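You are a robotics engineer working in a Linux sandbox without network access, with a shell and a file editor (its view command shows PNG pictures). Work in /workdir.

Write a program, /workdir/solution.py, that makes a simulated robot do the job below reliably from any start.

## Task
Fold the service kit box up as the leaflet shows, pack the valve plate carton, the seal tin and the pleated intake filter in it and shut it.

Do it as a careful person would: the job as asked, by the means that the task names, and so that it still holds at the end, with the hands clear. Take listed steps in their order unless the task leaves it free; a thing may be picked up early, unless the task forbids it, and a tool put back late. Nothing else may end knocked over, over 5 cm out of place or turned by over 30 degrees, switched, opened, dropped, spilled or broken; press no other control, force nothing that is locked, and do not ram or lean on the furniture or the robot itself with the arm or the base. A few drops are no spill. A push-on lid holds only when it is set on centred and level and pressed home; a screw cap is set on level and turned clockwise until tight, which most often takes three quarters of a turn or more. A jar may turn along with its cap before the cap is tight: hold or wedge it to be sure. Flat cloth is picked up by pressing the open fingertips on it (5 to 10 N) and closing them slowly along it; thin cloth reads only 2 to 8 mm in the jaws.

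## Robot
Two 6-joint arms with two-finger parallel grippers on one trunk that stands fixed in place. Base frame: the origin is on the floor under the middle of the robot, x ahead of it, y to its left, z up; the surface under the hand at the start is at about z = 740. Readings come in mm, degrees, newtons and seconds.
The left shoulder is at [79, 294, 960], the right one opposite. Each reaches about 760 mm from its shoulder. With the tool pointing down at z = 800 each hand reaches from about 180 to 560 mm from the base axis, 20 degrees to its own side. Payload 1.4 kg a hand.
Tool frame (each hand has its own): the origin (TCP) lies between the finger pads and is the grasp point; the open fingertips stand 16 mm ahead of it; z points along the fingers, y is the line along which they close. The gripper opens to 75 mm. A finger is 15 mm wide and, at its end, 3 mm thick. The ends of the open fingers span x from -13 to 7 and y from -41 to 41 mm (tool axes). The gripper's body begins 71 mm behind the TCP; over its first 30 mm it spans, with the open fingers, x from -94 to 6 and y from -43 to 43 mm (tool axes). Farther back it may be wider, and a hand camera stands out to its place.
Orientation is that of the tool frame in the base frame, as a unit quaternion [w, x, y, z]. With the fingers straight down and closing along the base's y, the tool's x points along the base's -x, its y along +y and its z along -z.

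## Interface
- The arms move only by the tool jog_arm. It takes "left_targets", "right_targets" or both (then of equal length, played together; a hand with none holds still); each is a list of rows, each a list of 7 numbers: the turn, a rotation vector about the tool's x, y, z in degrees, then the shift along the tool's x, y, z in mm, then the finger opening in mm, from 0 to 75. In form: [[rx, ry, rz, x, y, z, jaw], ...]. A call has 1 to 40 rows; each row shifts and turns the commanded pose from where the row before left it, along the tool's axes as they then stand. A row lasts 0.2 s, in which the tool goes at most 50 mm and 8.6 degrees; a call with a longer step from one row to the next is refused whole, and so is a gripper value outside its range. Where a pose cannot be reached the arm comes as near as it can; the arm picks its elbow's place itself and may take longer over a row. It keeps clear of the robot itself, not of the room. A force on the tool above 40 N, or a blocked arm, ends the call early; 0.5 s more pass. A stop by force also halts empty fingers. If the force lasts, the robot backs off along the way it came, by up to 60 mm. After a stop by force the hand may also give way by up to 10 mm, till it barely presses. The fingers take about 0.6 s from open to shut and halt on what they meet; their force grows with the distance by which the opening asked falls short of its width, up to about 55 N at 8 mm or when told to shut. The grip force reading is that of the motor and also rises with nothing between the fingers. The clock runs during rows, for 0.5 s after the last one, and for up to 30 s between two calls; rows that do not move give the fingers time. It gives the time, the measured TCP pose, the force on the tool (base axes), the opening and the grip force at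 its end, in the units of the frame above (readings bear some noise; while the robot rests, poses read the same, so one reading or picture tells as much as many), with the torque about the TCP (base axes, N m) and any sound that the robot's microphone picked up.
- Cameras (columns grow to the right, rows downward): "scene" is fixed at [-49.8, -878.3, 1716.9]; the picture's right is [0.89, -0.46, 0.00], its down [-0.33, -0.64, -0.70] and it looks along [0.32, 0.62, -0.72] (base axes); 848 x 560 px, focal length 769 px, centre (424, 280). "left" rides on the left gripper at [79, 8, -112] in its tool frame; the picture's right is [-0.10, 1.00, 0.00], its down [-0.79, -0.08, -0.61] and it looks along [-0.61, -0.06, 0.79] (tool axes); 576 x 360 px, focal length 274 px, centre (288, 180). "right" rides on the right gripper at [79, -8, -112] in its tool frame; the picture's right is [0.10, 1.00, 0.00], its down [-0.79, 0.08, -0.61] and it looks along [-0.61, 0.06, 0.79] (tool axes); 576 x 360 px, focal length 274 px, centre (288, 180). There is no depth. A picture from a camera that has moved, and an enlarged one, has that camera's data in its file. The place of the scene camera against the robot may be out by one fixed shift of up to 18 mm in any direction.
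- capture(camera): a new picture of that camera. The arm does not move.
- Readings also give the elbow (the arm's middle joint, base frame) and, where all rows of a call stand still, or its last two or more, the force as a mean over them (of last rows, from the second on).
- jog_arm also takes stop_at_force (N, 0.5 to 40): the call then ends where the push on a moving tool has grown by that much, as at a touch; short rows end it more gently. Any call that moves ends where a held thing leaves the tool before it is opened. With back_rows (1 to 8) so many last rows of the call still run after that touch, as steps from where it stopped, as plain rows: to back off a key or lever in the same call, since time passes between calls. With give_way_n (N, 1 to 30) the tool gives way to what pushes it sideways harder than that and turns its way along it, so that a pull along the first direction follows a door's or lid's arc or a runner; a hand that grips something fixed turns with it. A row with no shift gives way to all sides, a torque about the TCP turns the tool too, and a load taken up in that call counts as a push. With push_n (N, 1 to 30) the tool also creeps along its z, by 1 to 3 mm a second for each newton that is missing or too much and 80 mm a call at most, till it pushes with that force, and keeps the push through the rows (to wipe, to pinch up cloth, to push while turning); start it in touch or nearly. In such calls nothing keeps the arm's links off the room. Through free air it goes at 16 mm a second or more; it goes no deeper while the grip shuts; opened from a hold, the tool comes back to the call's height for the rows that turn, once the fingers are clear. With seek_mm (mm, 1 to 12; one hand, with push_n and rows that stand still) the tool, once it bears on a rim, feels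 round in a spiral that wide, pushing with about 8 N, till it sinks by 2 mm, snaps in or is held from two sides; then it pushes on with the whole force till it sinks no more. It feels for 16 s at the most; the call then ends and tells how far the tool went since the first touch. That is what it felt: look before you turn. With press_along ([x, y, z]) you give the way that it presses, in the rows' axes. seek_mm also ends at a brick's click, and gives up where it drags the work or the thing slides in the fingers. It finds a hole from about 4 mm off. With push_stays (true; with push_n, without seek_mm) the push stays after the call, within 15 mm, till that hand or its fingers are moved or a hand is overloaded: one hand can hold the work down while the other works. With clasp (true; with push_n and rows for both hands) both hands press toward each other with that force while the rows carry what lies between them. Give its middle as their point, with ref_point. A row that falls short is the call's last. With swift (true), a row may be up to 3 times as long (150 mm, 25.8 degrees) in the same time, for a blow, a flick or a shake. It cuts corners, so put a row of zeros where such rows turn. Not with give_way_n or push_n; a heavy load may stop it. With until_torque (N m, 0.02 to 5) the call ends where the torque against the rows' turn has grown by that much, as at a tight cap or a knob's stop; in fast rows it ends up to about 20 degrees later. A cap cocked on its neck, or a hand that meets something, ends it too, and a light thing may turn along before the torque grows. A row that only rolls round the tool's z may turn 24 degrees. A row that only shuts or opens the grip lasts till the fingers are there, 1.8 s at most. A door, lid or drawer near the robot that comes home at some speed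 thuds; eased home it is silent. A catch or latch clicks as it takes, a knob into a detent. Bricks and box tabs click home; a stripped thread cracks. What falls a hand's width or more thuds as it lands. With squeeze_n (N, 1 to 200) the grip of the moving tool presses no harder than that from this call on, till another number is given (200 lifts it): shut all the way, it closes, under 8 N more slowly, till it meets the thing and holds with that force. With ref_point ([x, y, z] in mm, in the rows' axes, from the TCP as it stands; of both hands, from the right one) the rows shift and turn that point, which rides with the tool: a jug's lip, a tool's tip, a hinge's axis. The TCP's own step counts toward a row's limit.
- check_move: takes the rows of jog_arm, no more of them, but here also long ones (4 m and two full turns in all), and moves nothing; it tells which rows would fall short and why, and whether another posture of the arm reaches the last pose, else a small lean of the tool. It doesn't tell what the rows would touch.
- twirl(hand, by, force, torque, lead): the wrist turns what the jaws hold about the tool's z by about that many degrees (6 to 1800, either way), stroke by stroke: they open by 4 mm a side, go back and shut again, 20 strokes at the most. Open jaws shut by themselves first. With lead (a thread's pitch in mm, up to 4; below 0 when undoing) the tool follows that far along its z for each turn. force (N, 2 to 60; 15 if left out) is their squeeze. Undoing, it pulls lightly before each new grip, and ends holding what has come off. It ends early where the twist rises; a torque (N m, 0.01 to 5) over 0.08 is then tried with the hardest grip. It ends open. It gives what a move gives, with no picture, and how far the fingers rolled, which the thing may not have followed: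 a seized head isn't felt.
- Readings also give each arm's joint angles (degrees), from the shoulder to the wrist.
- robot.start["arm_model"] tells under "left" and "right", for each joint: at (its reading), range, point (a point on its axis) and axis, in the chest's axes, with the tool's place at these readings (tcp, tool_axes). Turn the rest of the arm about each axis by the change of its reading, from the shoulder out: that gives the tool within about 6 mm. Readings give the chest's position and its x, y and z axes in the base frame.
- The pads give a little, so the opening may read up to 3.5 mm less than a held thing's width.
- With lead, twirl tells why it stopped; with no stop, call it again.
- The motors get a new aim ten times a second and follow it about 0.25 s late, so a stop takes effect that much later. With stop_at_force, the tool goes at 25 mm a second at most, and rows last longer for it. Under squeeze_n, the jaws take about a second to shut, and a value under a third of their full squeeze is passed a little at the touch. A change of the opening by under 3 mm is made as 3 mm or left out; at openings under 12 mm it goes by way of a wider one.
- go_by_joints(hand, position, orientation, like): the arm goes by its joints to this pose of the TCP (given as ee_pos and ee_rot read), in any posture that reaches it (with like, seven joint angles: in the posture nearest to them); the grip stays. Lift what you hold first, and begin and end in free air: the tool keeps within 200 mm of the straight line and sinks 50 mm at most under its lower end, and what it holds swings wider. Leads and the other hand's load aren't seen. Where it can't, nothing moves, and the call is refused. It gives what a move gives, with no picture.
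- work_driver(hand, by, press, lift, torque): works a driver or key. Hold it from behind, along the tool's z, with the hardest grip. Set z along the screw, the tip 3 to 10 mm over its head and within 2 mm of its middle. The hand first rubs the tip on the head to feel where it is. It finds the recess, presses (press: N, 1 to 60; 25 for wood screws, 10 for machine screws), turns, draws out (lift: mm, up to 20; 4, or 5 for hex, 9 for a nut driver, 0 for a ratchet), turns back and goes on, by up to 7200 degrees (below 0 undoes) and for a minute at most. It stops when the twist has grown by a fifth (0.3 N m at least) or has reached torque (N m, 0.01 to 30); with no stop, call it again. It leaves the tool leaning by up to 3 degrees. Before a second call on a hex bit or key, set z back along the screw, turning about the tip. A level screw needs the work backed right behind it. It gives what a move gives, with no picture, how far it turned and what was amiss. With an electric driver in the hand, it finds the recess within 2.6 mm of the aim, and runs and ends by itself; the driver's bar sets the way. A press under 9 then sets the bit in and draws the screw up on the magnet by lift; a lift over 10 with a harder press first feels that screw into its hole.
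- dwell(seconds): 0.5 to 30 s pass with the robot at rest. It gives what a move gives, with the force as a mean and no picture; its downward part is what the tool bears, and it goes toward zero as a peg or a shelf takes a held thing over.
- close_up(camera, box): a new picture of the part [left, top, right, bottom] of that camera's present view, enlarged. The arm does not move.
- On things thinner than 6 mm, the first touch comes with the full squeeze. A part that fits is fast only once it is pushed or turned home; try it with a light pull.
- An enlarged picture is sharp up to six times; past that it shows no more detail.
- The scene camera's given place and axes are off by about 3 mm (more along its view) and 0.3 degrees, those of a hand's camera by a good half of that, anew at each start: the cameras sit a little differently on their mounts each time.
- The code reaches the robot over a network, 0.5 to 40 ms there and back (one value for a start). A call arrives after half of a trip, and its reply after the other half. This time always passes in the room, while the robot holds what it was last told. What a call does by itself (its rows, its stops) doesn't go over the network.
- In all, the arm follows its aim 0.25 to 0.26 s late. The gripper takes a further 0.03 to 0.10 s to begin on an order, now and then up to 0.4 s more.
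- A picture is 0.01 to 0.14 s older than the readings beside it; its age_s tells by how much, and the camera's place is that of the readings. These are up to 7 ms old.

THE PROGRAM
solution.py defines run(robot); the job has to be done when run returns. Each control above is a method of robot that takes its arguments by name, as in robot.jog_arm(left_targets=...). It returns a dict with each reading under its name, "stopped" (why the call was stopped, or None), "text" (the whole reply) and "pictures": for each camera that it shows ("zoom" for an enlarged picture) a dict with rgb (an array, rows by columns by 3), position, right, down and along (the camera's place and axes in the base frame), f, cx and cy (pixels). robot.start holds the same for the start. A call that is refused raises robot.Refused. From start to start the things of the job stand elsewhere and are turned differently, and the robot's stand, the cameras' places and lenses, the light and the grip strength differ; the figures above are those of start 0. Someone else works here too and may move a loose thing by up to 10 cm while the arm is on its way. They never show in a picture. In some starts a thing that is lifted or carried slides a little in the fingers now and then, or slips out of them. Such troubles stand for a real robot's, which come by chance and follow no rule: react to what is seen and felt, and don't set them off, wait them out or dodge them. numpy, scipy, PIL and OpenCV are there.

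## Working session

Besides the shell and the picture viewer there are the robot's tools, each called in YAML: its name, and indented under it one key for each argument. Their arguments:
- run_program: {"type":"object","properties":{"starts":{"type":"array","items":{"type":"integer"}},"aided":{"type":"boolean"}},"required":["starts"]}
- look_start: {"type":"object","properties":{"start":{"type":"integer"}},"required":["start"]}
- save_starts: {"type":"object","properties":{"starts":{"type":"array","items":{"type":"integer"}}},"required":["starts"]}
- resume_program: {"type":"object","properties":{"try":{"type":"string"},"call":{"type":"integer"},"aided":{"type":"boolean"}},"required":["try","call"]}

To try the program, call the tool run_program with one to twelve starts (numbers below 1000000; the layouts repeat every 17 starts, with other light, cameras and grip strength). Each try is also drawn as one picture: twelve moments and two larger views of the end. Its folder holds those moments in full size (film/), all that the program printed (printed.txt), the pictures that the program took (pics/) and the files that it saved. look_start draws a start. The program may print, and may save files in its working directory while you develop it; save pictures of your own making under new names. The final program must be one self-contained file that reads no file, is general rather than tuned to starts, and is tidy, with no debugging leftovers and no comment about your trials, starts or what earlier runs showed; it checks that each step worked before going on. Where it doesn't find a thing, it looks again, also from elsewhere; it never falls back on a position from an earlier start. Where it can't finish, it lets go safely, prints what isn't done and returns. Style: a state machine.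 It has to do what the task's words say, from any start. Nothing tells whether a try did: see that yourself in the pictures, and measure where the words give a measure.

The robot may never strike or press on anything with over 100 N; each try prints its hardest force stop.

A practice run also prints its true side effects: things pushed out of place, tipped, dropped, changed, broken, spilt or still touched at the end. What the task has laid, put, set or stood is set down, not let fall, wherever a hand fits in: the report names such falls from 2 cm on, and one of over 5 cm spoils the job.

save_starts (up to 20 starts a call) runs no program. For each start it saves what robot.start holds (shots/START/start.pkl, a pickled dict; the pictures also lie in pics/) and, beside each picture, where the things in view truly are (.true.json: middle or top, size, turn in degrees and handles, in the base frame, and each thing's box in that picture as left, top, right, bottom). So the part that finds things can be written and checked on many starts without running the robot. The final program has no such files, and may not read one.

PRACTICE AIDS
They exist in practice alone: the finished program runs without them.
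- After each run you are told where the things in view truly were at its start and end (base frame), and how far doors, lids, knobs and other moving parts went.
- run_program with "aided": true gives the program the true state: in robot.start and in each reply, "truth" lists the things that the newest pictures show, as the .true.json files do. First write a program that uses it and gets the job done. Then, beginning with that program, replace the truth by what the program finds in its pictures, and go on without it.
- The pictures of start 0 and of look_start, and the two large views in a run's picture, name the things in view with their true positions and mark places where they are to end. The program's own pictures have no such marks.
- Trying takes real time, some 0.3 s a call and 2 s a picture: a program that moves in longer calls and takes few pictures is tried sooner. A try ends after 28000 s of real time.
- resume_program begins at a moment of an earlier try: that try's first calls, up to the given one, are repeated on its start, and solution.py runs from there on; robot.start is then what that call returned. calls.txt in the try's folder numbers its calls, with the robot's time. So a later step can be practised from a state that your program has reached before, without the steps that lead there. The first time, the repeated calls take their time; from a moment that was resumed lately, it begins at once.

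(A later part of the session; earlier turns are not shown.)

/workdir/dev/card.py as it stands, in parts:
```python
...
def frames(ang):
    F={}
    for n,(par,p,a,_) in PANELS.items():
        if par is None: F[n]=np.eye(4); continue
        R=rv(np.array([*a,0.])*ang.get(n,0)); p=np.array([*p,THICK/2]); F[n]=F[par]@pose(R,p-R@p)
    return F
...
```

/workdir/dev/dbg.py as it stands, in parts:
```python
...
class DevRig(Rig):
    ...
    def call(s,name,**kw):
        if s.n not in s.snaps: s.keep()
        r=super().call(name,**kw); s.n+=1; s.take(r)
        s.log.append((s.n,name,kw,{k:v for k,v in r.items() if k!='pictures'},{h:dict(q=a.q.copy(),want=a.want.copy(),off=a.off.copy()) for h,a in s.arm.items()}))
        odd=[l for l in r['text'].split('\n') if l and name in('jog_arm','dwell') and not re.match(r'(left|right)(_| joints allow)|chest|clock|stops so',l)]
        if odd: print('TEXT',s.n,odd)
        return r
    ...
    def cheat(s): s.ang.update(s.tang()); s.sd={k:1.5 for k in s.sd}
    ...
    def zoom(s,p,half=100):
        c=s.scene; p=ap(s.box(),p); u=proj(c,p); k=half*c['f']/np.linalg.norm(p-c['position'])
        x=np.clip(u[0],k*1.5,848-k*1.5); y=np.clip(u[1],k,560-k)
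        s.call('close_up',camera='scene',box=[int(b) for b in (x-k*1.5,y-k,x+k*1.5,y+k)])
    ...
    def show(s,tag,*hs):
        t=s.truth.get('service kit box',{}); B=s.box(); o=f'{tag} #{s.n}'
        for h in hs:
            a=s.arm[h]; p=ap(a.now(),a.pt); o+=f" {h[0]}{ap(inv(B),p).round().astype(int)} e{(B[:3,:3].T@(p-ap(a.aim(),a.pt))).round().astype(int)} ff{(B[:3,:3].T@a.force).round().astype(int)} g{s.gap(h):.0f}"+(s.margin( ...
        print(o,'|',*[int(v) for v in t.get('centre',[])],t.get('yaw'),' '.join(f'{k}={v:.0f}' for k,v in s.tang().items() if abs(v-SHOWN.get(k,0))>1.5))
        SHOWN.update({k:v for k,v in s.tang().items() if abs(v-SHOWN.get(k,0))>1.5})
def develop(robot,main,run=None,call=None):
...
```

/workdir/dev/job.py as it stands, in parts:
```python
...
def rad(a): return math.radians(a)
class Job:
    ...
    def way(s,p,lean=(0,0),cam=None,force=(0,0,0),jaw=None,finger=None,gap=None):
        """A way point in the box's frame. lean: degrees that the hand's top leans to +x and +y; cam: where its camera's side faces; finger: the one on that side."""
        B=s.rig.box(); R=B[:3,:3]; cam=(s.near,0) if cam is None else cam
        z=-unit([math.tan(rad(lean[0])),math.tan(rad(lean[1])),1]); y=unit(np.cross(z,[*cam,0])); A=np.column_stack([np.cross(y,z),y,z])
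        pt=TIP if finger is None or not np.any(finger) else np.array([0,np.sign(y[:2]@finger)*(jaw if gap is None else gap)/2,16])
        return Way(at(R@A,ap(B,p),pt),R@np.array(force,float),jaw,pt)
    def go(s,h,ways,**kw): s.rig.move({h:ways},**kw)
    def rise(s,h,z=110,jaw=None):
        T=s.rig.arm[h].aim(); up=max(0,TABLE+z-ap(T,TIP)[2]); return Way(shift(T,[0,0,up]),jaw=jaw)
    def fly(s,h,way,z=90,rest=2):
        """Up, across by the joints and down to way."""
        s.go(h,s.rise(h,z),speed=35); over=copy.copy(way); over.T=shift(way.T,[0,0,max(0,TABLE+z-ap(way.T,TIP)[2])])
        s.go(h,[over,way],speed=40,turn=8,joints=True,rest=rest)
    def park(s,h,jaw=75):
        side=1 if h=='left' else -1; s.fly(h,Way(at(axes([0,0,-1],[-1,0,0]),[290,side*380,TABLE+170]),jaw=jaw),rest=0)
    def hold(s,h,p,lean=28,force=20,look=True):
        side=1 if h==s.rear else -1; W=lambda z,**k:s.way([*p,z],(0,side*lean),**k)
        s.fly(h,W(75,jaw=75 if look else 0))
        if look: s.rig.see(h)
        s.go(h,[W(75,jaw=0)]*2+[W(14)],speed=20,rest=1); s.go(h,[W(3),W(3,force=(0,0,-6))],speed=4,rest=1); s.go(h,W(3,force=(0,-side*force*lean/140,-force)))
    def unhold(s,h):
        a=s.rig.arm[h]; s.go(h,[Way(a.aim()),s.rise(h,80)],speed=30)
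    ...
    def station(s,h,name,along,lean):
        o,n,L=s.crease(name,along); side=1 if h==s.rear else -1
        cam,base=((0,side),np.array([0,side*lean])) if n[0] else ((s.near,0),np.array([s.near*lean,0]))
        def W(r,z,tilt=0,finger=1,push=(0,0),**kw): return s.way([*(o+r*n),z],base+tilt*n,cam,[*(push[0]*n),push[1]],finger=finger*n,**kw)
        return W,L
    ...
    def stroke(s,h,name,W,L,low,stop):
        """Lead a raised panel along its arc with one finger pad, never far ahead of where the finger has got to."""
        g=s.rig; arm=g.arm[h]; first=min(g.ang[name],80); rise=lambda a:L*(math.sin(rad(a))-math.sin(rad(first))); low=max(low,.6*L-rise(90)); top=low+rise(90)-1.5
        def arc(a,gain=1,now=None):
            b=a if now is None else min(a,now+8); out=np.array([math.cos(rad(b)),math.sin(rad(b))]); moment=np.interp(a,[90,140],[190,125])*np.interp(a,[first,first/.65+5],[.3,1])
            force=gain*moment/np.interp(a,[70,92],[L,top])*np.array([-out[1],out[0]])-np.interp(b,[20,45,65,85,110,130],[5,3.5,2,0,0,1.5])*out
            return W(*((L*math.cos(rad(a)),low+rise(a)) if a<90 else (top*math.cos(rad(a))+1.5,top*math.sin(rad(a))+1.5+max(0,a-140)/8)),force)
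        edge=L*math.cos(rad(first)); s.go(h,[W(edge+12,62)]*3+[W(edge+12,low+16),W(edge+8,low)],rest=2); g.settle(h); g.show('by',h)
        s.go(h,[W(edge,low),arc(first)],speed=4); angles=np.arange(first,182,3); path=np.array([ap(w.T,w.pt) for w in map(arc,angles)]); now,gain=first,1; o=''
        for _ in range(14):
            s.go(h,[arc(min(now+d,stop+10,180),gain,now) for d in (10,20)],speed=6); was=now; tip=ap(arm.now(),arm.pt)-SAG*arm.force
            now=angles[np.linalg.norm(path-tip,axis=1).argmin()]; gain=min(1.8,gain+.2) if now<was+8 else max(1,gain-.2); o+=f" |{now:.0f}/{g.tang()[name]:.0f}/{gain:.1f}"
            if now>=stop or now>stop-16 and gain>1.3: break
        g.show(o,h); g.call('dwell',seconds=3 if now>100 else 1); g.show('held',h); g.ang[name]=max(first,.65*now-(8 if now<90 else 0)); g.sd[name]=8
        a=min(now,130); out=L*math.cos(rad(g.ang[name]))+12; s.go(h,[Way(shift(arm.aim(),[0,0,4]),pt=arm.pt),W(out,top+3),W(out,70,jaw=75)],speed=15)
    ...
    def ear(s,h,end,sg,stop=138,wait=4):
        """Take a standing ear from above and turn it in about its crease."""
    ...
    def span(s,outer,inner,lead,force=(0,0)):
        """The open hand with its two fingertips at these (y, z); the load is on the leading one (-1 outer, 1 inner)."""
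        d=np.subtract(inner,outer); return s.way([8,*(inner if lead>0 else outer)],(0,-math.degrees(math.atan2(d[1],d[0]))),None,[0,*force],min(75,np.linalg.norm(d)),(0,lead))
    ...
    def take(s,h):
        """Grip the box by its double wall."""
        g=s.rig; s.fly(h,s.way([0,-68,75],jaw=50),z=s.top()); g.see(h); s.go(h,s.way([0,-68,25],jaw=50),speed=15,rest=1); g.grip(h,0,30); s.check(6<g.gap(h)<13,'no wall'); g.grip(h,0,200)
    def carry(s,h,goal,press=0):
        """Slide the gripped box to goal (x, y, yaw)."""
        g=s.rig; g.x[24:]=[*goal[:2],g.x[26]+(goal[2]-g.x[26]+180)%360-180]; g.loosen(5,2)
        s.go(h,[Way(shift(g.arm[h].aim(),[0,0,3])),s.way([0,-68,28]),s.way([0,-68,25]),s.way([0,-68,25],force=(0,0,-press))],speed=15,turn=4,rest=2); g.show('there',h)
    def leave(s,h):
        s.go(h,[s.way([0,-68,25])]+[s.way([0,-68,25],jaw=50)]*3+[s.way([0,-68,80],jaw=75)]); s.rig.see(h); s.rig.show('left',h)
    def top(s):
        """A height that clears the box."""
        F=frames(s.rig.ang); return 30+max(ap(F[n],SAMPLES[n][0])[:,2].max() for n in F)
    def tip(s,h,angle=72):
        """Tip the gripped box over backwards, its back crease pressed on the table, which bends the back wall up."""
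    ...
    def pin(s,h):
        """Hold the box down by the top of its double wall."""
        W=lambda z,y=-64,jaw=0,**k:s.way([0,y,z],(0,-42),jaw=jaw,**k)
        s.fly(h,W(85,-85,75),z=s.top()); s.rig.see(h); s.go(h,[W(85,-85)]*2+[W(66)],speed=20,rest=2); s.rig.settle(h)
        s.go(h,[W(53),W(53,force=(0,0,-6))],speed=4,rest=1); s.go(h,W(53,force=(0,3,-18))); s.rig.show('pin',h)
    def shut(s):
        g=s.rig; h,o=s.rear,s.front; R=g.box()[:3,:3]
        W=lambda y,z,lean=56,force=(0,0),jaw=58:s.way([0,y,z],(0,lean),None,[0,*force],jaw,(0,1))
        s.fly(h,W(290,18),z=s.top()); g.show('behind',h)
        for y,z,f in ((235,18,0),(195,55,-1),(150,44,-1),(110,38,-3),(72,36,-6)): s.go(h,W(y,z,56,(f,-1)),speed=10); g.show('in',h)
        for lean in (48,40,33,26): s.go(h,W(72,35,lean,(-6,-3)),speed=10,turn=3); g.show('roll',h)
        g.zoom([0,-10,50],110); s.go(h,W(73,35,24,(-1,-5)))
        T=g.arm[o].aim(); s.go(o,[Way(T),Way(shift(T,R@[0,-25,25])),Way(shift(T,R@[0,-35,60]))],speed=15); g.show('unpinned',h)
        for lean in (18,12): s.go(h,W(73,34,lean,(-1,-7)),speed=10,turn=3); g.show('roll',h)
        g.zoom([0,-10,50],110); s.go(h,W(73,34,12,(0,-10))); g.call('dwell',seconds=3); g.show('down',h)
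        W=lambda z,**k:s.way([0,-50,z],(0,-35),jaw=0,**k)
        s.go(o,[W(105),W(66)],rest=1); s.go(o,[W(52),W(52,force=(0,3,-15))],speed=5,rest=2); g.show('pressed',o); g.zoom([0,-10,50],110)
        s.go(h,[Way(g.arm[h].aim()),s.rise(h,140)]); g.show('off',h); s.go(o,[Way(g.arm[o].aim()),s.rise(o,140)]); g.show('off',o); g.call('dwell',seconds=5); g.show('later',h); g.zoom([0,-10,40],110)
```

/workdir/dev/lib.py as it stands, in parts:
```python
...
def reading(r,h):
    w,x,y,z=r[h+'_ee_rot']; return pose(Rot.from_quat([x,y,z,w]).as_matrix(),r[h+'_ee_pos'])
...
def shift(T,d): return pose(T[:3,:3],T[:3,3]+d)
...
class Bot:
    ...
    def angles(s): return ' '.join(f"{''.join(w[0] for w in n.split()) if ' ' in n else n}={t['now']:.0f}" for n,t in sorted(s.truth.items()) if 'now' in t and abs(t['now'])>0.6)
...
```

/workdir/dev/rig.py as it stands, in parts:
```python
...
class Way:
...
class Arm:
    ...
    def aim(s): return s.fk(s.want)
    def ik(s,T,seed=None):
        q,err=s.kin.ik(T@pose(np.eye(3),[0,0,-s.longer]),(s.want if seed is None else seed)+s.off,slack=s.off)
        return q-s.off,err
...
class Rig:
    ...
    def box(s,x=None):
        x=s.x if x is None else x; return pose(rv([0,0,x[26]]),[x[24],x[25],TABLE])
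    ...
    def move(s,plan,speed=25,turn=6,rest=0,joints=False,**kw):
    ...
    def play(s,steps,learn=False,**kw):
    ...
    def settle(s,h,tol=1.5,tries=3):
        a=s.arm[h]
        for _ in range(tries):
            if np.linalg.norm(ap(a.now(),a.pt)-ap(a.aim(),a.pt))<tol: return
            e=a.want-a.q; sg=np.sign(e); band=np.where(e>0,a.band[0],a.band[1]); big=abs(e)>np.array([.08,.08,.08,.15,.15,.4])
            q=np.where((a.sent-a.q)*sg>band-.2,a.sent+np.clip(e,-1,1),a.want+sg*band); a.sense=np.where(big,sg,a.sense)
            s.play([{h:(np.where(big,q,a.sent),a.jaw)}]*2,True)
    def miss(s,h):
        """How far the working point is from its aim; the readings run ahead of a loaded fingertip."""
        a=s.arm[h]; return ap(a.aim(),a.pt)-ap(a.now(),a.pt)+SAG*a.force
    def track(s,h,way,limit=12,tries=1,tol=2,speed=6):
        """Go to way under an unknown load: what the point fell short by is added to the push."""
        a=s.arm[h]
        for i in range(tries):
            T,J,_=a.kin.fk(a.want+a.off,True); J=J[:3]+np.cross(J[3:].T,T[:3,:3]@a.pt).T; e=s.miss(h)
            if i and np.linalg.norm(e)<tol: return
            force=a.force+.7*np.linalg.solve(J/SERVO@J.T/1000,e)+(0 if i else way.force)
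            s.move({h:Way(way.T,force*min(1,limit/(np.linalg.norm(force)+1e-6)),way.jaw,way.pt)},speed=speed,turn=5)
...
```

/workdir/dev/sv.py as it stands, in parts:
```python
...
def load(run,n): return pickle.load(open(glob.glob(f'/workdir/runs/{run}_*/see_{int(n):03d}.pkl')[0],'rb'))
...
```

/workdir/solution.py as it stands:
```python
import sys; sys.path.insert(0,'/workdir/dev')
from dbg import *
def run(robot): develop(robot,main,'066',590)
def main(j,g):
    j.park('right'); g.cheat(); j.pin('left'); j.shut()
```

```bash
cd /workdir && for r in 056 058 059; do echo == $r; cat runs/${r}_start6/solution.py 2>/dev/null | tail -n +3; done; cut -c1-200 runs/059_start6/printed.txt | head -40; cut -c1-200 runs/060_start6/printed.txt | head -24
```

```text
== 056
def run(robot): develop(robot,main,'053',242)
def main(j,g):
    g.sd.update({'bear+':3,'bear-':3})
    for name,al in (('wing+',200),('wing-',200),('flap',0)): retry(j,'right',j.pry,name,al)
    j.fold('right','wing+',212,(0,165),lean=22); j.fold('right','wing-',212,None,lean=22); j.fold('right','flap',0,None,lean=0)
    g.zoom([0,120,20],160)
== 058
def run(robot): develop(robot,main,'056',321)
def main(j,g):
    j.fold('right','wing+',212,((0,152),34),lean=24); j.fold('right','wing-',212,None,lean=24); j.fold('right','flap',0,None,lean=0,tilt=18)
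    j.unhold('left'); g.zoom([0,120,20],160); g.show('end')
== 059
def run(robot): develop(robot,main,'056',321)
def main(j,g):
    j.fold('right','wing+',212,((0,152),34),lean=24); j.fold('right','wing-',212,None,lean=24); j.fold('right','flap',0,None,lean=0,tilt=18)
    j.unhold('left'); g.zoom([0,120,20],160); g.show('end')
seen 14 #330 r[132 215  35] e[ 2  2 -5] ff[0 0 0] g75 | 373 32 741 180.0 front=89 top=84 inner=95 flap=16 side+=89 side-=89 fear+=90 fear-=90 bear+=78 bear-=76 wing+=14 wing-=14
by #334 r[127 211   6] e[-2 -1  0] ff[0 0 0] g36 | 373 32 742 180.0 wing+=8
 |32/27/1.0 |44/40/1.0 |56/51/1.0 |56/53/1.2 |71/70/1.0 #340 r[ 92 212  34] e[ 0  0 -1] ff[-5  0  0] g36 | 373 32 742 180.0 wing+=70
held #341 r[ 86 211  35] e[-6 -1  0] ff[-5  0  0] g36 | 373 32 742 180.0 wing+=78
seen 37 #343 r[121 207  72] e[-5 -4  2] ff[0 0 0] g74 | 373 32 742 180.0 wing+=38
by #347 r[124 214   7] e[ 2  2 -1] ff[0 0 0] g36 | 373 32 742 180.0 wing+=28
 |76/71/1.0 |91/86/1.0 |94/87/1.2 |94/87/1.4 |91/87/1.6 |100/97/1.4 |103/101/1.6 |109/111/1.8 |118/126/1.6 #357 r[ 69 213  17] e[-1  1 -2] ff[-7  0 -7] g36 | 373 32 742 180.0 wing+=126
held #358 r[ 67 213  16] e[-2  1 -3] ff[-7  0 -7] g36 | 373 32 742 180.0 wing+=133
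seen 74 #360 r[ 99 210  69] e[-5 -1 -1] ff[0 0 0] g75 | 373 32 742 180.0 wing+=74
by #364 r[102 214  22] e[ 0  2 -1] ff[0 0 0] g36 | 373 32 742 180.0 
 |98/92/1.0 |116/117/1.0 |131/136/1.0 #368 r[ 66 213  17] e[-1  1  0] ff[-3  0 -5] g36 | 373 32 742 180.0 bear-=75 wing+=136
held #369 r[ 66 213  17] e[-1  1  0] ff[-3  0 -5] g36 | 373 32 742 180.0 
seen 80 #371 r[ 95 209  70] e[-3 -3  0] ff[0 0 0] g75 | 373 32 742 180.0 wing+=80
seen 15 #374 r[-132  212   41] e[0 0 2] ff[0 0 0] g75 | 373 32 742 180.0 
by #376 r[-130  211    7] e[-1 -1  0] ff[0 0 0] g36 | 373 32 742 180.0 
 |30/30/1.0 |48/46/1.0 |66/66/1.0 |84/84/1.0 #381 r[-84 210  36] e[ 5 -2  0] ff[4 0 0] g37 | 373 32 742 180.0 wing-=84
held #382 r[-84 210  36] e[ 5 -2  0] ff[4 0 0] g37 | 373 31 742 180.0 
seen 46 #384 r[-128  211   71] e[-4 -2  1] ff[0 0 0] g75 | 373 31 742 180.0 wing-=44
by #388 r[-120  212   14] e[-2  0  1] ff[0 0 0] g36 | 373 31 741 180.0 wing-=9
 |145/23/1.0 #390 r[-69 217  10] e[ 30   5 -10] ff[4 0 0] g36 | 373 31 741 180.0 wing-=23
held #391 r[-68 217  11] e[ 30   5 -10] ff[4 0 0] g36 | 373 31 741 180.0 
seen 94 #393 r[-96 212  71] e[-4 -1  1] ff[0 0 0] g75 | 373 31 741 180.0 
seen 15 #396 r[  4 302  37] e[ 2  0 -4] ff[0 0 0] g75 | 373 31 741 180.0 
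by #400 r[ -1 301   3] e[-1  0  0] ff[0 0 0] g36 | 373 31 741 180.0 
 |33/36/1.0 |54/56/1.0 |72/76/1.0 #404 r[ -3 262  32] e[-3 -2 -1] ff[ 0 -4  0] g36 | 373 31 741 180.0 flap=76
held #405 r[ -3 261  32] e[-3 -3 -1] ff[ 0 -4  0] g36 | 373 31 741 180.0 
seen 43 #407 r[ -5 299  68] e[-4  2 -2] ff[0 0 0] g75 | 373 31 741 180.0 flap=40
by #411 r[  0 290  12] e[ 0 -1  0] ff[0 0 0] g36 | 373 31 741 180.0 
 |67/67/1.0 |85/94/1.0 |97/110/1.0 |109/122/1.0 |121/134/1.0 |127/140/1.2 |127/141/1.4 #419 r[ -3 240  15] e[-3  3 -2] ff[ 0 -3 -5] g36 | 373 31 741 180.0 flap=141
held #420 r[ -3 239  14] e[-3  2 -3] ff[ 0 -3 -5] g36 | 373 31 741 180.0 flap=145
seen 81 #422 r[ -2 272  67] e[-4  2 -2] ff[0 0 0] g75 | 373 31 741 180.0 flap=83
end #424 | 373 31 742 180.0 bear-=73
seen 25 #433 r[-132  216   68] e[-2  3  1] ff[0 0 0] g75 | 373 31 742 180.0 front=89 top=84 inner=95 flap=83 side+=89 side-=89 fear+=90 fear-=90 bear+=77 bear-=73 wing+=80 wing-=23
by #437 r[-127  212    7] e[-1  0  0] ff[0 0 0] g36 | 373 31 742 180.0 
 |55/60/1.0 |79/82/1.0 #440 r[-85 212  23] e[ 7  0 -6] ff[5 0 0] g36 | 373 31 742 180.0 wing-=82
held #441 r[-85 212  23] e[ 7  0 -6] ff[5 0 0] g36 | 373 31 742 180.0 
seen 43 #443 r[-127  210   70] e[-3 -2  1] ff[0 0 0] g75 | 373 31 742 180.0 wing-=42
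by #445 r[-119  211   10] e[ 1 -1 -1] ff[0 0 0] g36 | 373 31 742 180.0 
 |76/78/1.0 |82/86/1.2 |82/86/1.4 |85/87/1.6 |85/89/1.8 |100/90/1.6 |97/90/1.8 |100/90/1.8 |97/90/1.8 |97/90/1.8 |97/90/1.8 |97/90/1.8 |100/90/1.8 |100/90/1.8 #460 r[-76 217  11] e[ -4   5 -10] ff[ 8 
held #461 r[-76 217  11] e[ -4   5 -10] ff[ 8  0 -6] g37 | 374 29 741 178.0 
seen 57 #463 r[-118  212   69] e[-5  4 -1] ff[0 0 0] g74 | 374 29 741 178.0 wing-=52
by #467 r[-111  213   18] e[1 1 1] ff[0 0 0] g35 | 374 29 741 178.0 
 |78/76/1.0 |87/87/1.0 |87/88/1.2 |87/89/1.4 |87/92/1.6 |96/99/1.4 |105/108/1.2 |105/109/1.4 |108/113/1.6 |120/135/1.4 #478 r[-68 209  17] e[ 1 -3 -2] ff[ 6  0 -6] g36 | 374 29 741 178.0 wing-=135
held #479 r[-67 210  17] e[ 3 -2 -3] ff[ 6  0 -6] g36 | 374 29 741 178.0 wing-=140
seen 81 #481 r[-106  209   71] e[-4 -3  2] ff[0 0 0] g75 | 374 29 741 178.0 wing-=78
pin #490 l[  4 -69  46] e[ 4  0 -7] ff[  0   5 -14] g0 | 374 29 741 178.0 
up #496 r[  1 241  77] e[ 1  2 -4] ff[ 0 -2 -1] g2 | 374 29 742 179.0 back=11 lid=13 flap=77
up #497 r[  0 200 128] e[ 0 -1 -5] ff[ 0 -2 -1] g2 | 374 28 741 179.0 lid=40 flap=69
up #498 r[  0 137 162] e[  0  -5 -10] ff[ 0 -1 -2] g2 | 374 28 743 179.0 lid=69 flap=42
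done #501 r[ -3 193 169] e[-3 -5  2] ff[0 0 0] g40 | 371 25 741 177.0 lid=34 flap=66
under #504 r[ -1 218  56] e[-1  3  1] ff[0 0 0] g0 | 371 25 741 177.0 back=-0
lid 60 #505 r[ -2 145 133] e[-2 -5  3] ff[ 0 -2  0] g0 | 371 25 742 177.0 back=11 lid=70
lid 90 #506 r[ -3  67 152] e[-3 -8  0] ff[ 0 -2 -1] g0 | 371 25 741 177.0 lid=36 flap=81
lid 110 #507 r[  2  37 142] e[ 2 -3 -5] ff[ 0 -2 -2] g0 | 371 25 741 177.0 back=-0
lid 130 #508 r[  4   9 121] e[ 4  1 -9] ff[ 0 -1 -2] g0 | 371 25 741 177.0 
lid 145 #509 r[ 5 -3 99] e[  5   7 -12] ff[ 0  0 -2] g0 | 371 25 741 177.0 
```

```bash
cd /workdir && cp dev/job.py bak/job_070.py && python - <<'EOF'
s=open('dev/job.py').read()
i=s.index("    def shut(s):")
s=s[:i]+'''    def lean_on(s):
        """Raise the back wall and bring the lid half way down with the open rear hand."""
        g=s.rig; h,o=s.rear,s.front; R=g.box()[:3,:3]
        W=lambda y,z,lean=56,force=(0,0),jaw=58:s.way([0,y,z],(0,lean),None,[0,*force],jaw,(0,1))
        s.fly(h,W(290,18),z=s.top()); g.show('behind',h)
        s.go(h,[W(y,z,56,(f,-1)) for y,z,f in ((235,18,0),(195,55,-1),(150,44,-1),(110,38,-3),(72,36,-6))],speed=10); g.show('in',h)
        s.go(h,[W(72,35,50,(-6,-3)),W(73,35,46,(-3,-4))],speed=10,turn=3); g.show('roll',h)
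        T=g.arm[o].aim(); s.go(o,[Way(T),Way(shift(T,R@[0,-20,15])),Way(shift(T,R@[0,-60,50]))],speed=15); g.show('unpinned',h)
    def tuck(s):
        """One finger leads the lid down while the other turns the flap in behind the double wall."""
        g=s.rig; h=s.front
        def V(lid,flap,push=0,depth=20):
            F=frames({'back':90,'lid':lid,'flap':flap}); normal=F['flap'][1:3,2]
            return s.span(ap(F['flap'],[0,252.4+depth,0])[1:],ap(F['lid'],[0,227,0])[1:],-1,push*normal)
        s.go(h,[s.span((-170,170),(-95,170),1),s.span((-97,170),(-22,170),1)],speed=25,rest=1); g.show('over',h); g.zoom([0,-10,70],110)
        s.go(h,[s.span((-97,135),(-22,135),1),s.span((-97,96),(-22,96),1,(0,-1))],speed=12,rest=2); g.show('on lid',h)
        s.go(h,V(64,55),speed=6,rest=1); g.show('near',h)
        s.go(h,[V(64,75,2),V(64,92,5)],speed=5); g.show('push',h)
        g.track(h,V(64,108),tries=2); g.show('in',h); g.zoom([0,-30,70],80)
        g.track(h,V(71,108)); g.show('in',h); g.track(h,V(78,106)); g.show('in',h); g.zoom([0,-30,70],80)
        s.go(h,[s.span((-85,60),(-30,68),1,(0,-1)),s.span((-95,62),(-30,66),1,(0,-1))],speed=6); g.show('open',h)
        s.go(h,[s.span((-95,49),(-30,51),1,(0,-4)),s.span((-95,49),(-30,51),1,(0,-8))],speed=6,rest=2); g.show('down',h); g.zoom([0,-10,50],110)
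        o=s.rear; s.go(o,[Way(g.arm[o].aim()),Way(shift(g.arm[o].aim(),g.box()[:3,:3]@[0,60,30]))]); g.show('off',o)
        s.go(h,[Way(g.arm[h].aim()),s.rise(h,140)]); g.show('off',h); g.call('dwell',seconds=5); g.show('later',h); g.zoom([0,-10,40],110)
'''
s=s.replace("low=max(low,.6*L-rise(90))","low=max(low,.7*L-rise(90))")
s=s.replace("""now=angles[np.linalg.norm(path-tip,axis=1).argmin()]; gain""","""now=angles[np.linalg.norm(path-tip,axis=1).argmin()]; gain""")
open('dev/job.py','w').write(s)
EOF
cat > solution.py <<'EOF'
import sys; sys.path.insert(0,'/workdir/dev')
from dbg import *
def run(robot): develop(robot,main,'059',407)
def main(j,g):
    g.cheat()
    def st(name,al,lean,tilt,stop):
        P,L=j.station('right',name,al,lean); W=lambda r,z,push=(0,0),jaw=36:P(r,z,tilt,1,push,jaw=jaw)
        j.fly('right',W(L+5,65,jaw=75),z=70,rest=1); j.stroke('right',name,W,L,3.5+lean/8,stop); g.cheat()
    st('flap',0,0,18,88)
    st('wing+',212,24,6,165); st('wing-',212,24,6,70); st('wing-',212,24,6,165)
    j.park('right'); j.unhold('left'); j.take('left'); j.carry('left',(380,-30,180)); j.leave('left'); j.hold('left',(0,-30),38)
    j.ear('right',1,-1,155); j.ear('right',1,1,155); j.park('right'); j.unhold('left')
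    g.cheat(); j.park('left'); j.take('right'); j.tip('right'); g.cheat(); j.leave('right'); j.park('right'); g.cheat(); j.pin('left'); j.lean_on(); j.tuck()
EOF
python dev/dry.py 6
```

```text
   !! 468 {'right limit': (6, array([ 36.,  15., 124.,  46., 101., 115.]))}
   !! 469 {'right limit': (6, array([ 36.,  21., 127.,  38., 101., 115.]))}
   !! 470 {'right limit': (6, array([ 35.,  21., 125.,  38., 101., 114.]))}
   !! 471 {'right limit': (6, array([ 35.,  21., 125.,  38., 101., 114.]))}
   !! 472 {'right limit': (6, array([ 35.,  21., 125.,  38., 101., 114.]))}
dry time 208 calls 526
```

resume_program:
  try: "059_start6"
  call: 407
  aided: true

```text
start 6: the program ran to its end; ended at 816 s after 145 calls; force stops 2, the hardest at 40 N; side effects: kit box flap is still touched; picture: runs/071_start6/film.png
truly, at the start (base frame, mm): service kit box middle [384.0, -87.0, 741.0], turned 168.0 degrees; valve plate carton middle [414.0, -471.0, 749.0], turned 103.0 degrees; service kit box inside top [383.0, -89.0, 743.0], turned 168.0 degrees; seal tin middle [338.0, 272.0, 750.0], turned 96.0 degrees; pleated intake filter middle [457.0, 211.0, 751.0], turned 125.0 degrees; service kit box lid middle [345.0, -270.0, 741.0], turned to 0.0 degrees (shut 90.0, open 0.0); service kit box back wall middle [364.0, -181.0, 741.0], turned to -0.0 degrees (shut 90.0, open 0.0); service kit box right front ear middle [295.0, 31.0, 741.0], turned to -0.0 degrees (shut 90.0, open 0.0); service kit box right lid wing middle [247.0, -252.0, 741.0], turned to 0.0 degrees (shut 90.0, open 0.0); service kit box right back ear middle [256.0, -158.0, 741.0], turned to 0.0 degrees (shut 90.0, open 0.0); service kit box inner wall middle [414.0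, 60.0, 741.0], turned to 0.0 degrees (shut 90.0, open 0.0); service kit box wall top middle [409.0, 33.0, 741.0], turned to -0.0 degrees (shut 90.0, open 0.0); service kit box lid flap middle [328.0, -354.0, 741.0], turned to 0.0 degrees (shut 90.0, open 0.0); service kit box left lid wing middle [443.0, -293.0, 741.0], turned to 0.0 degrees (shut 90.0, open 0.0); service kit box front wall middle [403.0, 7.0, 741.0], turned to -0.0 degrees (shut 90.0, open 0.0); service kit box left back ear middle [472.0, -203.0, 741.0], turned to 0.0 degrees (shut 90.0, open 0.0)
truly, at the end (base frame, mm): service kit box middle [394.0, -27.0, 741.0], turned 179.0 degrees; valve plate carton middle [414.0, -471.0, 749.0], turned 103.0 degrees; service kit box inside top [394.0, -28.0, 743.0], turned 179.0 degrees; pleated intake filter middle [457.0, 211.0, 751.0], turned 125.0 degrees; service kit box lid flap middle [394.0, 17.0, 874.0], turned to 36.0 degrees (shut 90.0, open 0.0); service kit box back wall middle [393.0, -102.0, 765.0], turned to 80.5 degrees (shut 90.0, open 0.0); service kit box lid middle [394.0, -54.0, 831.0], turned to 60.5 degrees (shut 90.0, open 0.0); service kit box wall top middle [395.0, 42.0, 789.0], turned to 90.7 degrees (shut 90.0, open 0.0); service kit box left back ear middle [453.0, -96.0, 766.0], turned to 88.9 degrees (shut 90.0, open 0.0); service kit box right back ear middle [334.0, -95.0, 766.0], turned to 89.0 degrees (shut 90.0, open 0.0); service kit box inner wall middle [395.0, 38.0, 766.0], turned to 88.4 degrees (shut 90.0, open 0.0); service kit box front wall middle [395.0, 45.0, 766.0], turned to 89.4 degrees (shut 90.0, open 0.0); service kit box right lid wing middle [315.0, -40.0, 819.0], turned to 99.2 degrees (shut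 90.0, open 0.0); service kit box left lid wing middle [473.0, -42.0, 819.0], turned to 99.2 degrees (shut 90.0, open 0.0); service kit box right side middle [307.0, -26.0, 766.0], turned to 89.8 degrees (shut 90.0, open 0.0); service kit box left side middle [481.0, -28.0, 766.0], turned to 89.7 degrees (shut 90.0, open 0.0)
truly, parts that move: service kit box lid turns from 90 (shut) to 0 (open) degrees: 0 at the start, -0.5 to 87.9 on the way, 60.5 at the end; service kit box back wall turns from 90 (shut) to 0 (open) degrees: -0 at the start, -2.4 to 90.6 on the way, 80.5 at the end; service kit box right front ear turns from 90 (shut) to 0 (open) degrees: -0 at the start, -0.9 to 138.2 on the way, 89.6 at the end; service kit box right lid wing turns from 90 (shut) to 0 (open) degrees: 0 at the start, 0 to 172 on the way, 99.2 at the end; service kit box right back ear turns from 90 (shut) to 0 (open) degrees: 0 at the start, -0.8 to 154.9 on the way, 89 at the end; service kit box inner wall turns from 90 (shut) to 0 (open) degrees: 0 at the start, 0 to 108.5 on the way, 88.4 at the end; service kit box wall top turns from 90 (shut) to 0 (open) degrees: -0 at the start, -0 to 107.1 on the way, 90.7 at the end; service kit box lid flap turns from 90 (shut) to 0 (open) degrees: 0 at the start, 0 to 102.9 on the way, 36 at the end
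 ff[0 0 0] g9 | 390 -26 743 180.0 wing-=100
left #474 l[  0 -62  73] e[-2 -1 -6] ff[0 0 0] g75 | 389 -26 741 -180.0 
over 72.66561305163373 #487 r[-66  36  29] e[ 3  7 -2] ff[0 0 0] g3 | 390 -35 741 -180.0 top=94 inner=85 bear-=151
done #489 r[-52  69  71] e[-6  3  1] ff[0 0 0] g30 | 390 -35 741 -180.0 bear-=89
over 77.3 #496 r[73 36 30] e[ 0  0 -1] ff[0 0 0] g2 | 390 -35 741 -180.0 side+=90 bear+=155
done #498 r[47 65 73] e[-6 -1  3] ff[0 0 0] g30 | 390 -35 741 -180.0 bear+=91
tipped #510 r[  1 124  -7] e[ 1 12 -7] ff[ 0  1 -5] g9 | 391 -43 752 -180.0 back=6
tipped #511 r[  4 123  -6] e[ 4 21 -6] ff[ 0  2 -6] g9 | 388 -59 769 -180.0 back=15 lid=4
tipped #512 r[  4 122 -10] e[  4  25 -10] ff[ 0  2 -8] g9 | 388 -74 780 180.0 back=33 lid=0
tipped #513 r[  5 116  -8] e[ 5 22 -8] ff[ 0  3 -9] g9 | 388 -87 795 180.0 back=48
tipped #514 r[  5 111  -5] e[ 5 17 -5] ff[ 0  3 -9] g9 | 391 -104 809 179.0 inner=87 back=66
down #517 r[ -3 194 -11] e[ -3  -3 -11] ff[ 0  0 -2] g9 | 393 -27 743 -179.0 top=91 inner=89 back=27
left #519 r[  1 -66  76] e[-3 -1 -2] ff[0 0 0] g75 | 392 -28 741 -179.0 
pin #529 l[  1 -65  47] e[ 1 -1 -6] ff[  0   3 -18] g0 | 392 -28 741 -179.0 
behind #531 r[  4 295  16] e[ 4  5 -2] ff[0 0 0] g57 | 392 -28 741 -179.0 
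in #532 r[-1 69 39] e[-1 -3  3] ff[ 0 -6 -1] g57 | 392 -28 744 -179.0 back=90 lid=41 bear-=90
roll #533 r[-1 72 31] e[-1 -1 -4] ff[ 0 -3 -4] g57 | 392 -28 741 -179.0 lid=58
unpinned #534 r[ 0 72 32] e[ 0 -1 -3] ff[ 0 -3 -4] g57 | 392 -27 741 -179.0 
over #535 l[  9 -21 168] e[ 1  1 -2] ff[0 0 0] g75 | 392 -26 741 -179.0 
on lid #537 l[ 11 -23  94] e[ 3 -1 -2] ff[ 0  0 -1] g75 | 392 -26 741 -179.0 lid=64
near #538 l[  7 -67 101] e[-1 -1  2] ff[0 0 0] g42 | 394 -23 741 -179.0 flap=59
push #539 l[ 15 -56  81] e[ 7  2 -9] ff[ 0  5 -2] g33 | 390 -27 742 -179.0 back=86 lid=77 flap=74 bear+=89
in #541 l[ 13 -51  85] e[ 5  1 -3] ff[-1  4  1] g30 | 391 -27 743 -179.0 flap=81
in #543 l[ 12 -53  78] e[4 3 5] ff[-1  4  1] g30 | 391 -28 741 -180.0 
in #544 l[ 11 -54  75] e[ 3  5 18] ff[-2  5  0] g29 | 392 -28 741 -180.0 
open #546 l[  5 -25  66] e[-3  5  0] ff[ 0  0 -1] g65 | 394 -28 741 179.0 back=90 lid=80 flap=54
down #547 l[  6 -28  53] e[-2  2  2] ff[ 0  0 -8] g65 | 394 -28 741 179.0 lid=88 flap=19
off #549 r[ -4 115  82] e[-4  2 -4] ff[0 0 0] g57 | 394 -28 741 179.0 flap=15
off #550 l[  4 -59 134] e[-4  4 -6] ff[0 0 0] g65 | 394 -27 741 179.0 back=81 lid=61 flap=35
later #551 l[  8 -62 135] e[ 0  1 -5] ff[0 0 0] g65 | 394 -27 741 179.0
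```

```bash
cd /workdir; cut -c1-230 runs/071_start6/printed.txt | head -24
```

```text
by #412 r[ -1 293  15] e[-1  0  1] ff[0 0 0] g36 | 373 31 741 180.0 front=89 top=84 inner=95 flap=40 side+=89 side-=89 fear+=90 fear-=90 bear+=77 bear-=74 wing+=80 wing-=23
 |66/70/1.0 |90/102/1.0 #415 r[ -2 250  28] e[-2 -5 -1] ff[ 0 -6  1] g36 | 373 31 741 180.0 flap=102
held #416 r[ -2 249  29] e[-2 -6  0] ff[ 0 -6  1] g36 | 373 31 741 180.0 
by #423 r[ 97 212  28] e[0 0 0] ff[0 0 0] g36 | 373 31 741 180.0 flap=54
 |110/111/1.0 |134/139/1.0 |155/159/1.0 |167/172/1.0 #428 r[ 55 211   8] e[-2 -1  0] ff[ 0  0 -5] g36 | 373 31 741 180.0 wing+=172
held #429 r[ 55 211   8] e[-2 -1  0] ff[ 0  0 -5] g36 | 373 31 741 180.0 
by #436 r[-127  213    6] e[ 1  1 -1] ff[0 0 0] g36 | 373 31 741 180.0 wing+=100
 |59/65/1.0 |83/84/1.0 #439 r[-83 213  22] e[ 7  1 -8] ff[6 0 0] g36 | 373 31 741 180.0 wing-=84
held #440 r[-83 213  22] e[ 7  1 -8] ff[6 0 0] g36 | 373 31 741 180.0 
by #447 r[-120  213   15] e[-1  1 -1] ff[0 0 0] g36 | 373 31 741 180.0 wing-=43
 |76/78/1.0 |94/98/1.0 |100/104/1.2 |112/118/1.0 |112/119/1.2 |118/126/1.4 |121/131/1.6 |130/146/1.4 |136/151/1.6 |142/160/1.8 |145/166/1.8 |151/169/1.8 #460 r[-62 214   9] e[-4  2 -3] ff[ 2  0 -8] g36 | 373 30 741 180.0 wing-=169
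held #461 r[-61 214   8] e[-3  2 -4] ff[ 2  0 -8] g36 | 373 30 741 180.0 wing-=172
there #472 l[  2 -72  18] e[ 2 -4 -7] ff[0 0 0] g9 | 390 -26 743 180.0 wing-=100
left #474 l[  0 -62  73] e[-2 -1 -6] ff[0 0 0] g75 | 389 -26 741 -180.0 
over 72.66561305163373 #487 r[-66  36  29] e[ 3  7 -2] ff[0 0 0] g3 | 390 -35 741 -180.0 top=94 inner=85 bear-=151
done #489 r[-52  69  71] e[-6  3  1] ff[0 0 0] g30 | 390 -35 741 -180.0 bear-=89
over 77.3 #496 r[73 36 30] e[ 0  0 -1] ff[0 0 0] g2 | 390 -35 741 -180.0 side+=90 bear+=155
done #498 r[47 65 73] e[-6 -1  3] ff[0 0 0] g30 | 390 -35 741 -180.0 bear+=91
tipped #510 r[  1 124  -7] e[ 1 12 -7] ff[ 0  1 -5] g9 | 391 -43 752 -180.0 back=6
tipped #511 r[  4 123  -6] e[ 4 21 -6] ff[ 0  2 -6] g9 | 388 -59 769 -180.0 back=15 lid=4
tipped #512 r[  4 122 -10] e[  4  25 -10] ff[ 0  2 -8] g9 | 388 -74 780 180.0 back=33 lid=0
tipped #513 r[  5 116  -8] e[ 5 22 -8] ff[ 0  3 -9] g9 | 388 -87 795 180.0 back=48
tipped #514 r[  5 111  -5] e[ 5 17 -5] ff[ 0  3 -9] g9 | 391 -104 809 179.0 inner=87 back=66
down #517 r[ -3 194 -11] e[ -3  -3 -11] ff[ 0  0 -2] g9 | 393 -27 743 -179.0 top=91 inner=89 back=27
```

```bash
cd /workdir
python - <<'EOF'
s=open('dev/job.py').read()
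i=s.index("    def tuck(s):")
s=s[:i]+'''    def tuck(s):
        """One finger leads the lid down while the other turns the flap in behind the double wall."""
        g=s.rig; h,o=s.front,s.rear; F=frames({'back':90,'lid':63,'flap':g.ang['flap']})
        V=lambda y,z,lean,force=(0,0):s.way([8,y,z],(0,-lean),None,[0,*force],45,(0,-1))
        back=lambda lean,push:s.way([0,73,35],(0,lean),None,[0,-push,-4],58,(0,1))
        y,z=ap(F['flap'],[0,280,0])[1:]+[-7,0]; lean=math.degrees(math.asin((51.3+(26-y)*math.tan(rad(27))-z)/45))
        s.go(h,[V(-150,165,20),V(y,165,lean),V(y,135,lean)],speed=25); s.go(h,V(y,z,lean),speed=12,rest=2); g.settle(h); g.show('on lid',h)
        for reach in (-49,-44):
            g.move({h:[V(y+8,z-1,lean,(1,0)),V(-60,z-4,14,(4.5,0))],o:[back(46,3),back(46,6)]},speed=5); g.show('push',h,o)
            g.track(h,V(reach,90,15,(1.5,0)),tries=3,tol=3); g.show('in',h,o); g.zoom([0,-30,70],80)
            push=(g.box()[:3,:3].T@g.arm[h].force)[1]
            g.move({h:[V(reach,72,17,(push,0)),V(reach,57,19,(push,-1))],o:[back(42,6),back(37,6)]},speed=6,rest=1); g.show('down',h,o); g.zoom([0,-30,70],80)
            if np.linalg.norm((g.box()[:3,:3].T@g.miss(h))[1:])<8: break
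            s.go(h,[V(reach,95,15,(push,0)),V(y,z,lean)],speed=8); g.show('again',h)
        g.move({h:[V(-62,58,18,(2,-2)),V(-78,62,14,(0,-2))],o:[back(37,3),back(37,2)]},speed=5); g.show('open',h)
        s.go(h,[V(-76,56,3,(0,-4)),V(-74,50,1,(0,-8))],speed=5,rest=2); g.show('down',h); g.zoom([0,-10,50],110)
        s.go(o,[Way(g.arm[o].aim()),Way(shift(g.arm[o].aim(),g.box()[:3,:3]@[0,60,30]))]); g.show('off',o)
        s.go(h,[Way(g.arm[h].aim()),s.rise(h,140)]); g.show('off',h); g.call('dwell',seconds=5); g.show('later',h); g.zoom([0,-10,40],110)
'''
open('dev/job.py','w').write(s)
EOF
cat > solution.py <<'EOF'
import sys; sys.path.insert(0,'/workdir/dev')
from dbg import *
def run(robot): develop(robot,main,'071',519)
def main(j,g):
    j.park('right'); g.cheat(); j.pin('left'); j.lean_on(); j.tuck()
EOF
python dev/dry.py 6
```

```text
TROUBLE the left hand cannot reach [383.  43. 914.]
dry time 28 calls 534
```

resume_program:
  try: "071_start6"
  call: 519
  aided: true

```text
start 6: the program ran to its end; ended at 813 s after 35 calls; force stops 0; side effects: kit box lid is still touched; kit box flap is still touched; picture: runs/072_start6/film.png
truly, at the start (base frame, mm): service kit box middle [384.0, -87.0, 741.0], turned 168.0 degrees; valve plate carton middle [414.0, -471.0, 749.0], turned 103.0 degrees; service kit box inside top [383.0, -89.0, 743.0], turned 168.0 degrees; seal tin middle [338.0, 272.0, 750.0], turned 96.0 degrees; pleated intake filter middle [457.0, 211.0, 751.0], turned 125.0 degrees; service kit box lid middle [345.0, -270.0, 741.0], turned to 0.0 degrees (shut 90.0, open 0.0); service kit box back wall middle [364.0, -181.0, 741.0], turned to -0.0 degrees (shut 90.0, open 0.0); service kit box right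 front ear middle [295.0, 31.0, 741.0], turned to -0.0 degrees (shut 90.0, open 0.0); service kit box right lid wing middle [247.0, -252.0, 741.0], turned to 0.0 degrees (shut 90.0, open 0.0); service kit box right back ear middle [256.0, -158.0, 741.0], turned to 0.0 degrees (shut 90.0, open 0.0); service kit box inner wall middle [414.0, 60.0, 741.0], turned to 0.0 degrees (shut 90.0, open 0.0); service kit box wall top middle [409.0, 33.0, 741.0], turned to -0.0 degrees (shut 90.0, open 0.0); service kit box lid flap middle [328.0, -354.0, 741.0], turned to 0.0 degrees (shut 90.0, open 0.0); service kit box left lid wing middle [443.0, -293.0, 741.0], turned to 0.0 degrees (shut 90.0, open 0.0); service kit box front wall middle [403.0, 7.0, 741.0], turned to -0.0 degrees (shut 90.0, open 0.0); service kit box left back ear middle [472.0, -203.0, 741.0], turned to 0.0 degrees (shut 90.0, open 0.0)
truly, at the end (base frame, mm): service kit box middle [392.0, -15.0, 741.0], turned -179.0 degrees; valve plate carton middle [414.0, -471.0, 749.0], turned 103.0 degrees; service kit box inside top [392.0, -17.0, 743.0], turned -179.0 degrees; pleated intake filter middle [457.0, 211.0, 751.0], turned 125.0 degrees; service kit box lid flap middle [391.0, 19.0, 845.0], turned to 138.3 degrees (shut 90.0, open 0.0); service kit box lid middle [392.0, -31.0, 827.0], turned to 55.3 degrees (shut 90.0, open 0.0); service kit box back wall middle [393.0, -87.0, 766.0], turned to 90.5 degrees (shut 90.0, open 0.0); service kit box left back ear middle [452.0, -83.0, 766.0], turned to 90.0 degrees (shut 90.0, open 0.0); service kit box wall top middle [391.0, 53.0, 789.0], turned to 90.7 degrees (shut 90.0, open 0.0); service kit box right back ear middle [333.0, -84.0, 766.0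], turned to 90.0 degrees (shut 90.0, open 0.0); service kit box right lid wing middle [313.0, -20.0, 814.0], turned to 99.4 degrees (shut 90.0, open 0.0); service kit box left lid wing middle [471.0, -18.0, 814.0], turned to 99.4 degrees (shut 90.0, open 0.0); service kit box inner wall middle [391.0, 49.0, 766.0], turned to 88.5 degrees (shut 90.0, open 0.0); service kit box front wall middle [391.0, 57.0, 766.0], turned to 89.4 degrees (shut 90.0, open 0.0); service kit box right side middle [305.0, -16.0, 766.0], turned to 89.8 degrees (shut 90.0, open 0.0); service kit box left side middle [478.0, -14.0, 766.0], turned to 89.7 degrees (shut 90.0, open 0.0)
truly, parts that move: service kit box lid turns from 90 (shut) to 0 (open) degrees: 0 at the start, -0.5 to 70.4 on the way, 55.3 at the end; service kit box back wall turns from 90 (shut) to 0 (open) degrees: -0 at the start, -0.5 to 90.6 on the way, 90.5 at the end; service kit box right front ear turns from 90 (shut) to 0 (open) degrees: -0 at the start, -0 to -0 on the way, -0 at the end; service kit box right lid wing turns from 90 (shut) to 0 (open) degrees: 0 at the start, 0 to 172 on the way, 99.4 at the end; service kit box right back ear turns from 90 (shut) to 0 (open) degrees: 0 at the start, 0 to 154.9 on the way, 90 at the end; service kit box inner wall turns from 90 (shut) to 0 (open) degrees: 0 at the start, 0 to 96.5 on the way, 88.5 at the end; service kit box wall top turns from 90 (shut) to 0 (open) degrees: -0 at the start, -0 to 94.6 on the way, 90.7 at the end; service kit box lid flap turns from 90 (shut) to 0 (open) degrees: 0 at the start, 0 to 140.1 on the way, 138.3 at the end
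pin #530 l[  3 -66  47] e[ 3 -2 -6] ff[  0   3 -18] g0 | 392 -28 741 -179.0 front=90 top=91 inner=88 back=27 flap=54 side+=90 side-=90 fear+=90 fear-=90 bear+=90 bear-=88 wing+=100 wing-=100
behind #532 r[  6 295  15] e[ 6  5 -3] ff[0 0 0] g57 | 392 -28 741 -179.0 
in #533 r[ 0 70 40] e[ 0 -2  4] ff[ 0 -6 -1] g57 | 392 -28 744 -179.0 back=91 lid=39 bear-=90
roll #534 r[ 0 72 32] e[ 0 -1 -3] ff[ 0 -3 -4] g57 | 392 -28 741 -179.0 lid=56
unpinned #535 r[ 0 72 32] e[ 0 -1 -3] ff[ 0 -3 -4] g57 | 392 -28 741 -179.0 
on lid #538 l[  8 -78  99] e[0 1 0] ff[0 0 0] g45 | 392 -28 741 -179.0 lid=63
push #539 l[  6 -52  91] e[-2  8 -4] ff[0 4 0] g45 r[ 0 71 31] e[ 0 -2 -4] ff[ 0 -6 -4] g57 | 393 -28 741 -180.0 lid=60 flap=97
in #542 l[  7 -41  92] e[-1  8  2] ff[0 4 2] g45 r[ 0 71 32] e[ 0 -2 -3] ff[ 0 -6 -4] g57 | 393 -28 741 -179.0 lid=58 flap=118
down #544 l[  8 -39  62] e[ 0 10  5] ff[ 0  4 -1] g45 r[ 0 70 31] e[ 0 -3 -4] ff[ 0 -6 -4] g57 | 393 -27 741 -179.0 lid=69 flap=131
again #546 l[  9 -73  94] e[ 1  6 -5] ff[0 0 0] g45 | 391 -10 741 -179.0 lid=59 flap=98
push #547 l[  9 -51  89] e[ 1  9 -6] ff[0 4 0] g45 r[ 3 65 29] e[ 3 -8 -6] ff[ 0 -6 -4] g57 | 390 -16 741 -179.0 back=84 lid=67 flap=115
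in #550 l[  8 -34  95] e[ 0 10  5] ff[-1  3  0] g45 r[ 2 65 32] e[ 2 -8 -3] ff[ 0 -6 -4] g57 | 391 -16 741 -179.0 lid=63 flap=140
down #552 l[  9 -35  63] e[1 9 6] ff[ 0  3 -1] g45 r[ 2 64 34] e[ 2 -9 -1] ff[ 0 -6 -4] g57 | 391 -16 741 -179.0 lid=70
TEXT 554 ['stopped in row 4 (left hand): the held thing left the tool; the commanded pose is now the measured one']
TROUBLE stopped in row 4 (left hand): the held thing left the tool; the commanded pose is now the measured one
end #554 l[  8 -38  82] e[0 0 0] ff[0 0 0] g45 r[ 2 62 40] e[  2 -11   5] ff[ 0 -6 -4] g57 | 392 -15 741 -179.0 back=90 lid=55 flap=138
```

```bash
cd /workdir
python - <<'EOF'
s=open('dev/job.py').read()
i=s.index("        for reach in (-49,-44):"); k=s.index("        g.move({h:[V(-62,58,18")
s=s[:i]+'''        g.move({h:[V(y+8,z-1,lean,(1,0)),V(-60,z-4,14,(2.5,0)),V(-53,90,15,(3,0))],o:[back(46,3),back(46,5)]},speed=5,rest=1); g.show('push',h,o)
        g.track(h,V(-53,90,15),tries=2,tol=3); g.show('in',h,o); g.zoom([0,-30,70],80)
        push=(g.box()[:3,:3].T@g.arm[h].force)[1]
        g.move({h:[V(-54,72,14,(push,-1)),V(-55,59,10,(push,-2))],o:[back(42,5),back(37,5)]},speed=6,rest=1); g.show('down',h,o); g.zoom([0,-30,70],80)
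'''+s[k:]
s=s.replace("V(-62,58,18,(2,-2)),V(-78,62,14,(0,-2))","V(-64,60,10,(1,-2)),V(-78,61,10,(0,-2))")
open('dev/job.py','w').write(s)
s=open('dev/rig.py').read()
s=s.replace("""            short=re.findall(r'(left|right) hand out of reach.*?row (\\d+)',r['text'])
""","""            short=re.findall(r'(left|right) hand out of reach.*?row (\\d+)',r['text'])
            brushed=re.search(r'row (\\d+) .(left|right) hand.: the held thing left',r['stopped'] or '')
            if brushed and s.arm[brushed[2]].jaw>20:
                for h in before: s.arm[h].cmd=reading(r,h)
                return s.play([{h:(s.arm[h].kin.ik(T,s.arm[h].q)[0],jaw) for h,(T,jaw) in row.items()} for row in rows[i+int(brushed[1])-1:]],**kw)
""")
open('dev/rig.py','w').write(s)
EOF
python - <<'EOF'
import pickle
L=pickle.load(open('/workdir/runs/072_start6/log.pkl','rb'))
print(L[-1][3]['text']); print(L[-1][3]['stopped'])
EOF
python dev/dry.py 6
```

```text
clock: 813.2
left_ee_pos: [384.2, -10.1, 848.4]
left_ee_rot: [-0.002, -0.024, 0.984, -0.175]
left_force: [-0.2, 0.6, 0.5]
left_torque: [-0.08, -0.01, 0.03]
left_finger_gap: 45.0
left_finger_force: 0.3
left_joint angles: [34.3, 40.7, 0.0, 82.6, 44.9, 73.6, 38.8]
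left_elbow: [219.1, 192.0, 1160.1]
right_ee_pos: [393.8, -74.3, 809.5]
right_ee_rot: [0.022, -0.066, 0.935, 0.347]
right_force: [0.4, 0.0, 0.5]
right_torque: [0.04, -0.06, -0.01]
right_finger_gap: 57.0
right_finger_force: 0.1
right_joint angles: [17.9, 37.8, 0.0, 104.6, 23.1, 51.6, 14.9]
right_elbow: [232.9, -243.9, 1168.9]
left joints allow a turn about the tool's z of: [160.0, -80.0]
chest position: [-0.0, -0.0, 959.9]
chest axes: [[1.0, 0.0, 0.0], [0.0, 1.0, 0.0], [0.0, 0.0, 1.0]]
stops so far: 2, the hardest at 40 N
stopped in row 4 (left hand): the held thing left the tool; the commanded pose is now the measured one
stopped in row 4 (left hand): the held thing left the tool; the commanded pose is now the measured one
TROUBLE the left hand cannot reach [383.  43. 914.]
dry time 28 calls 534
```

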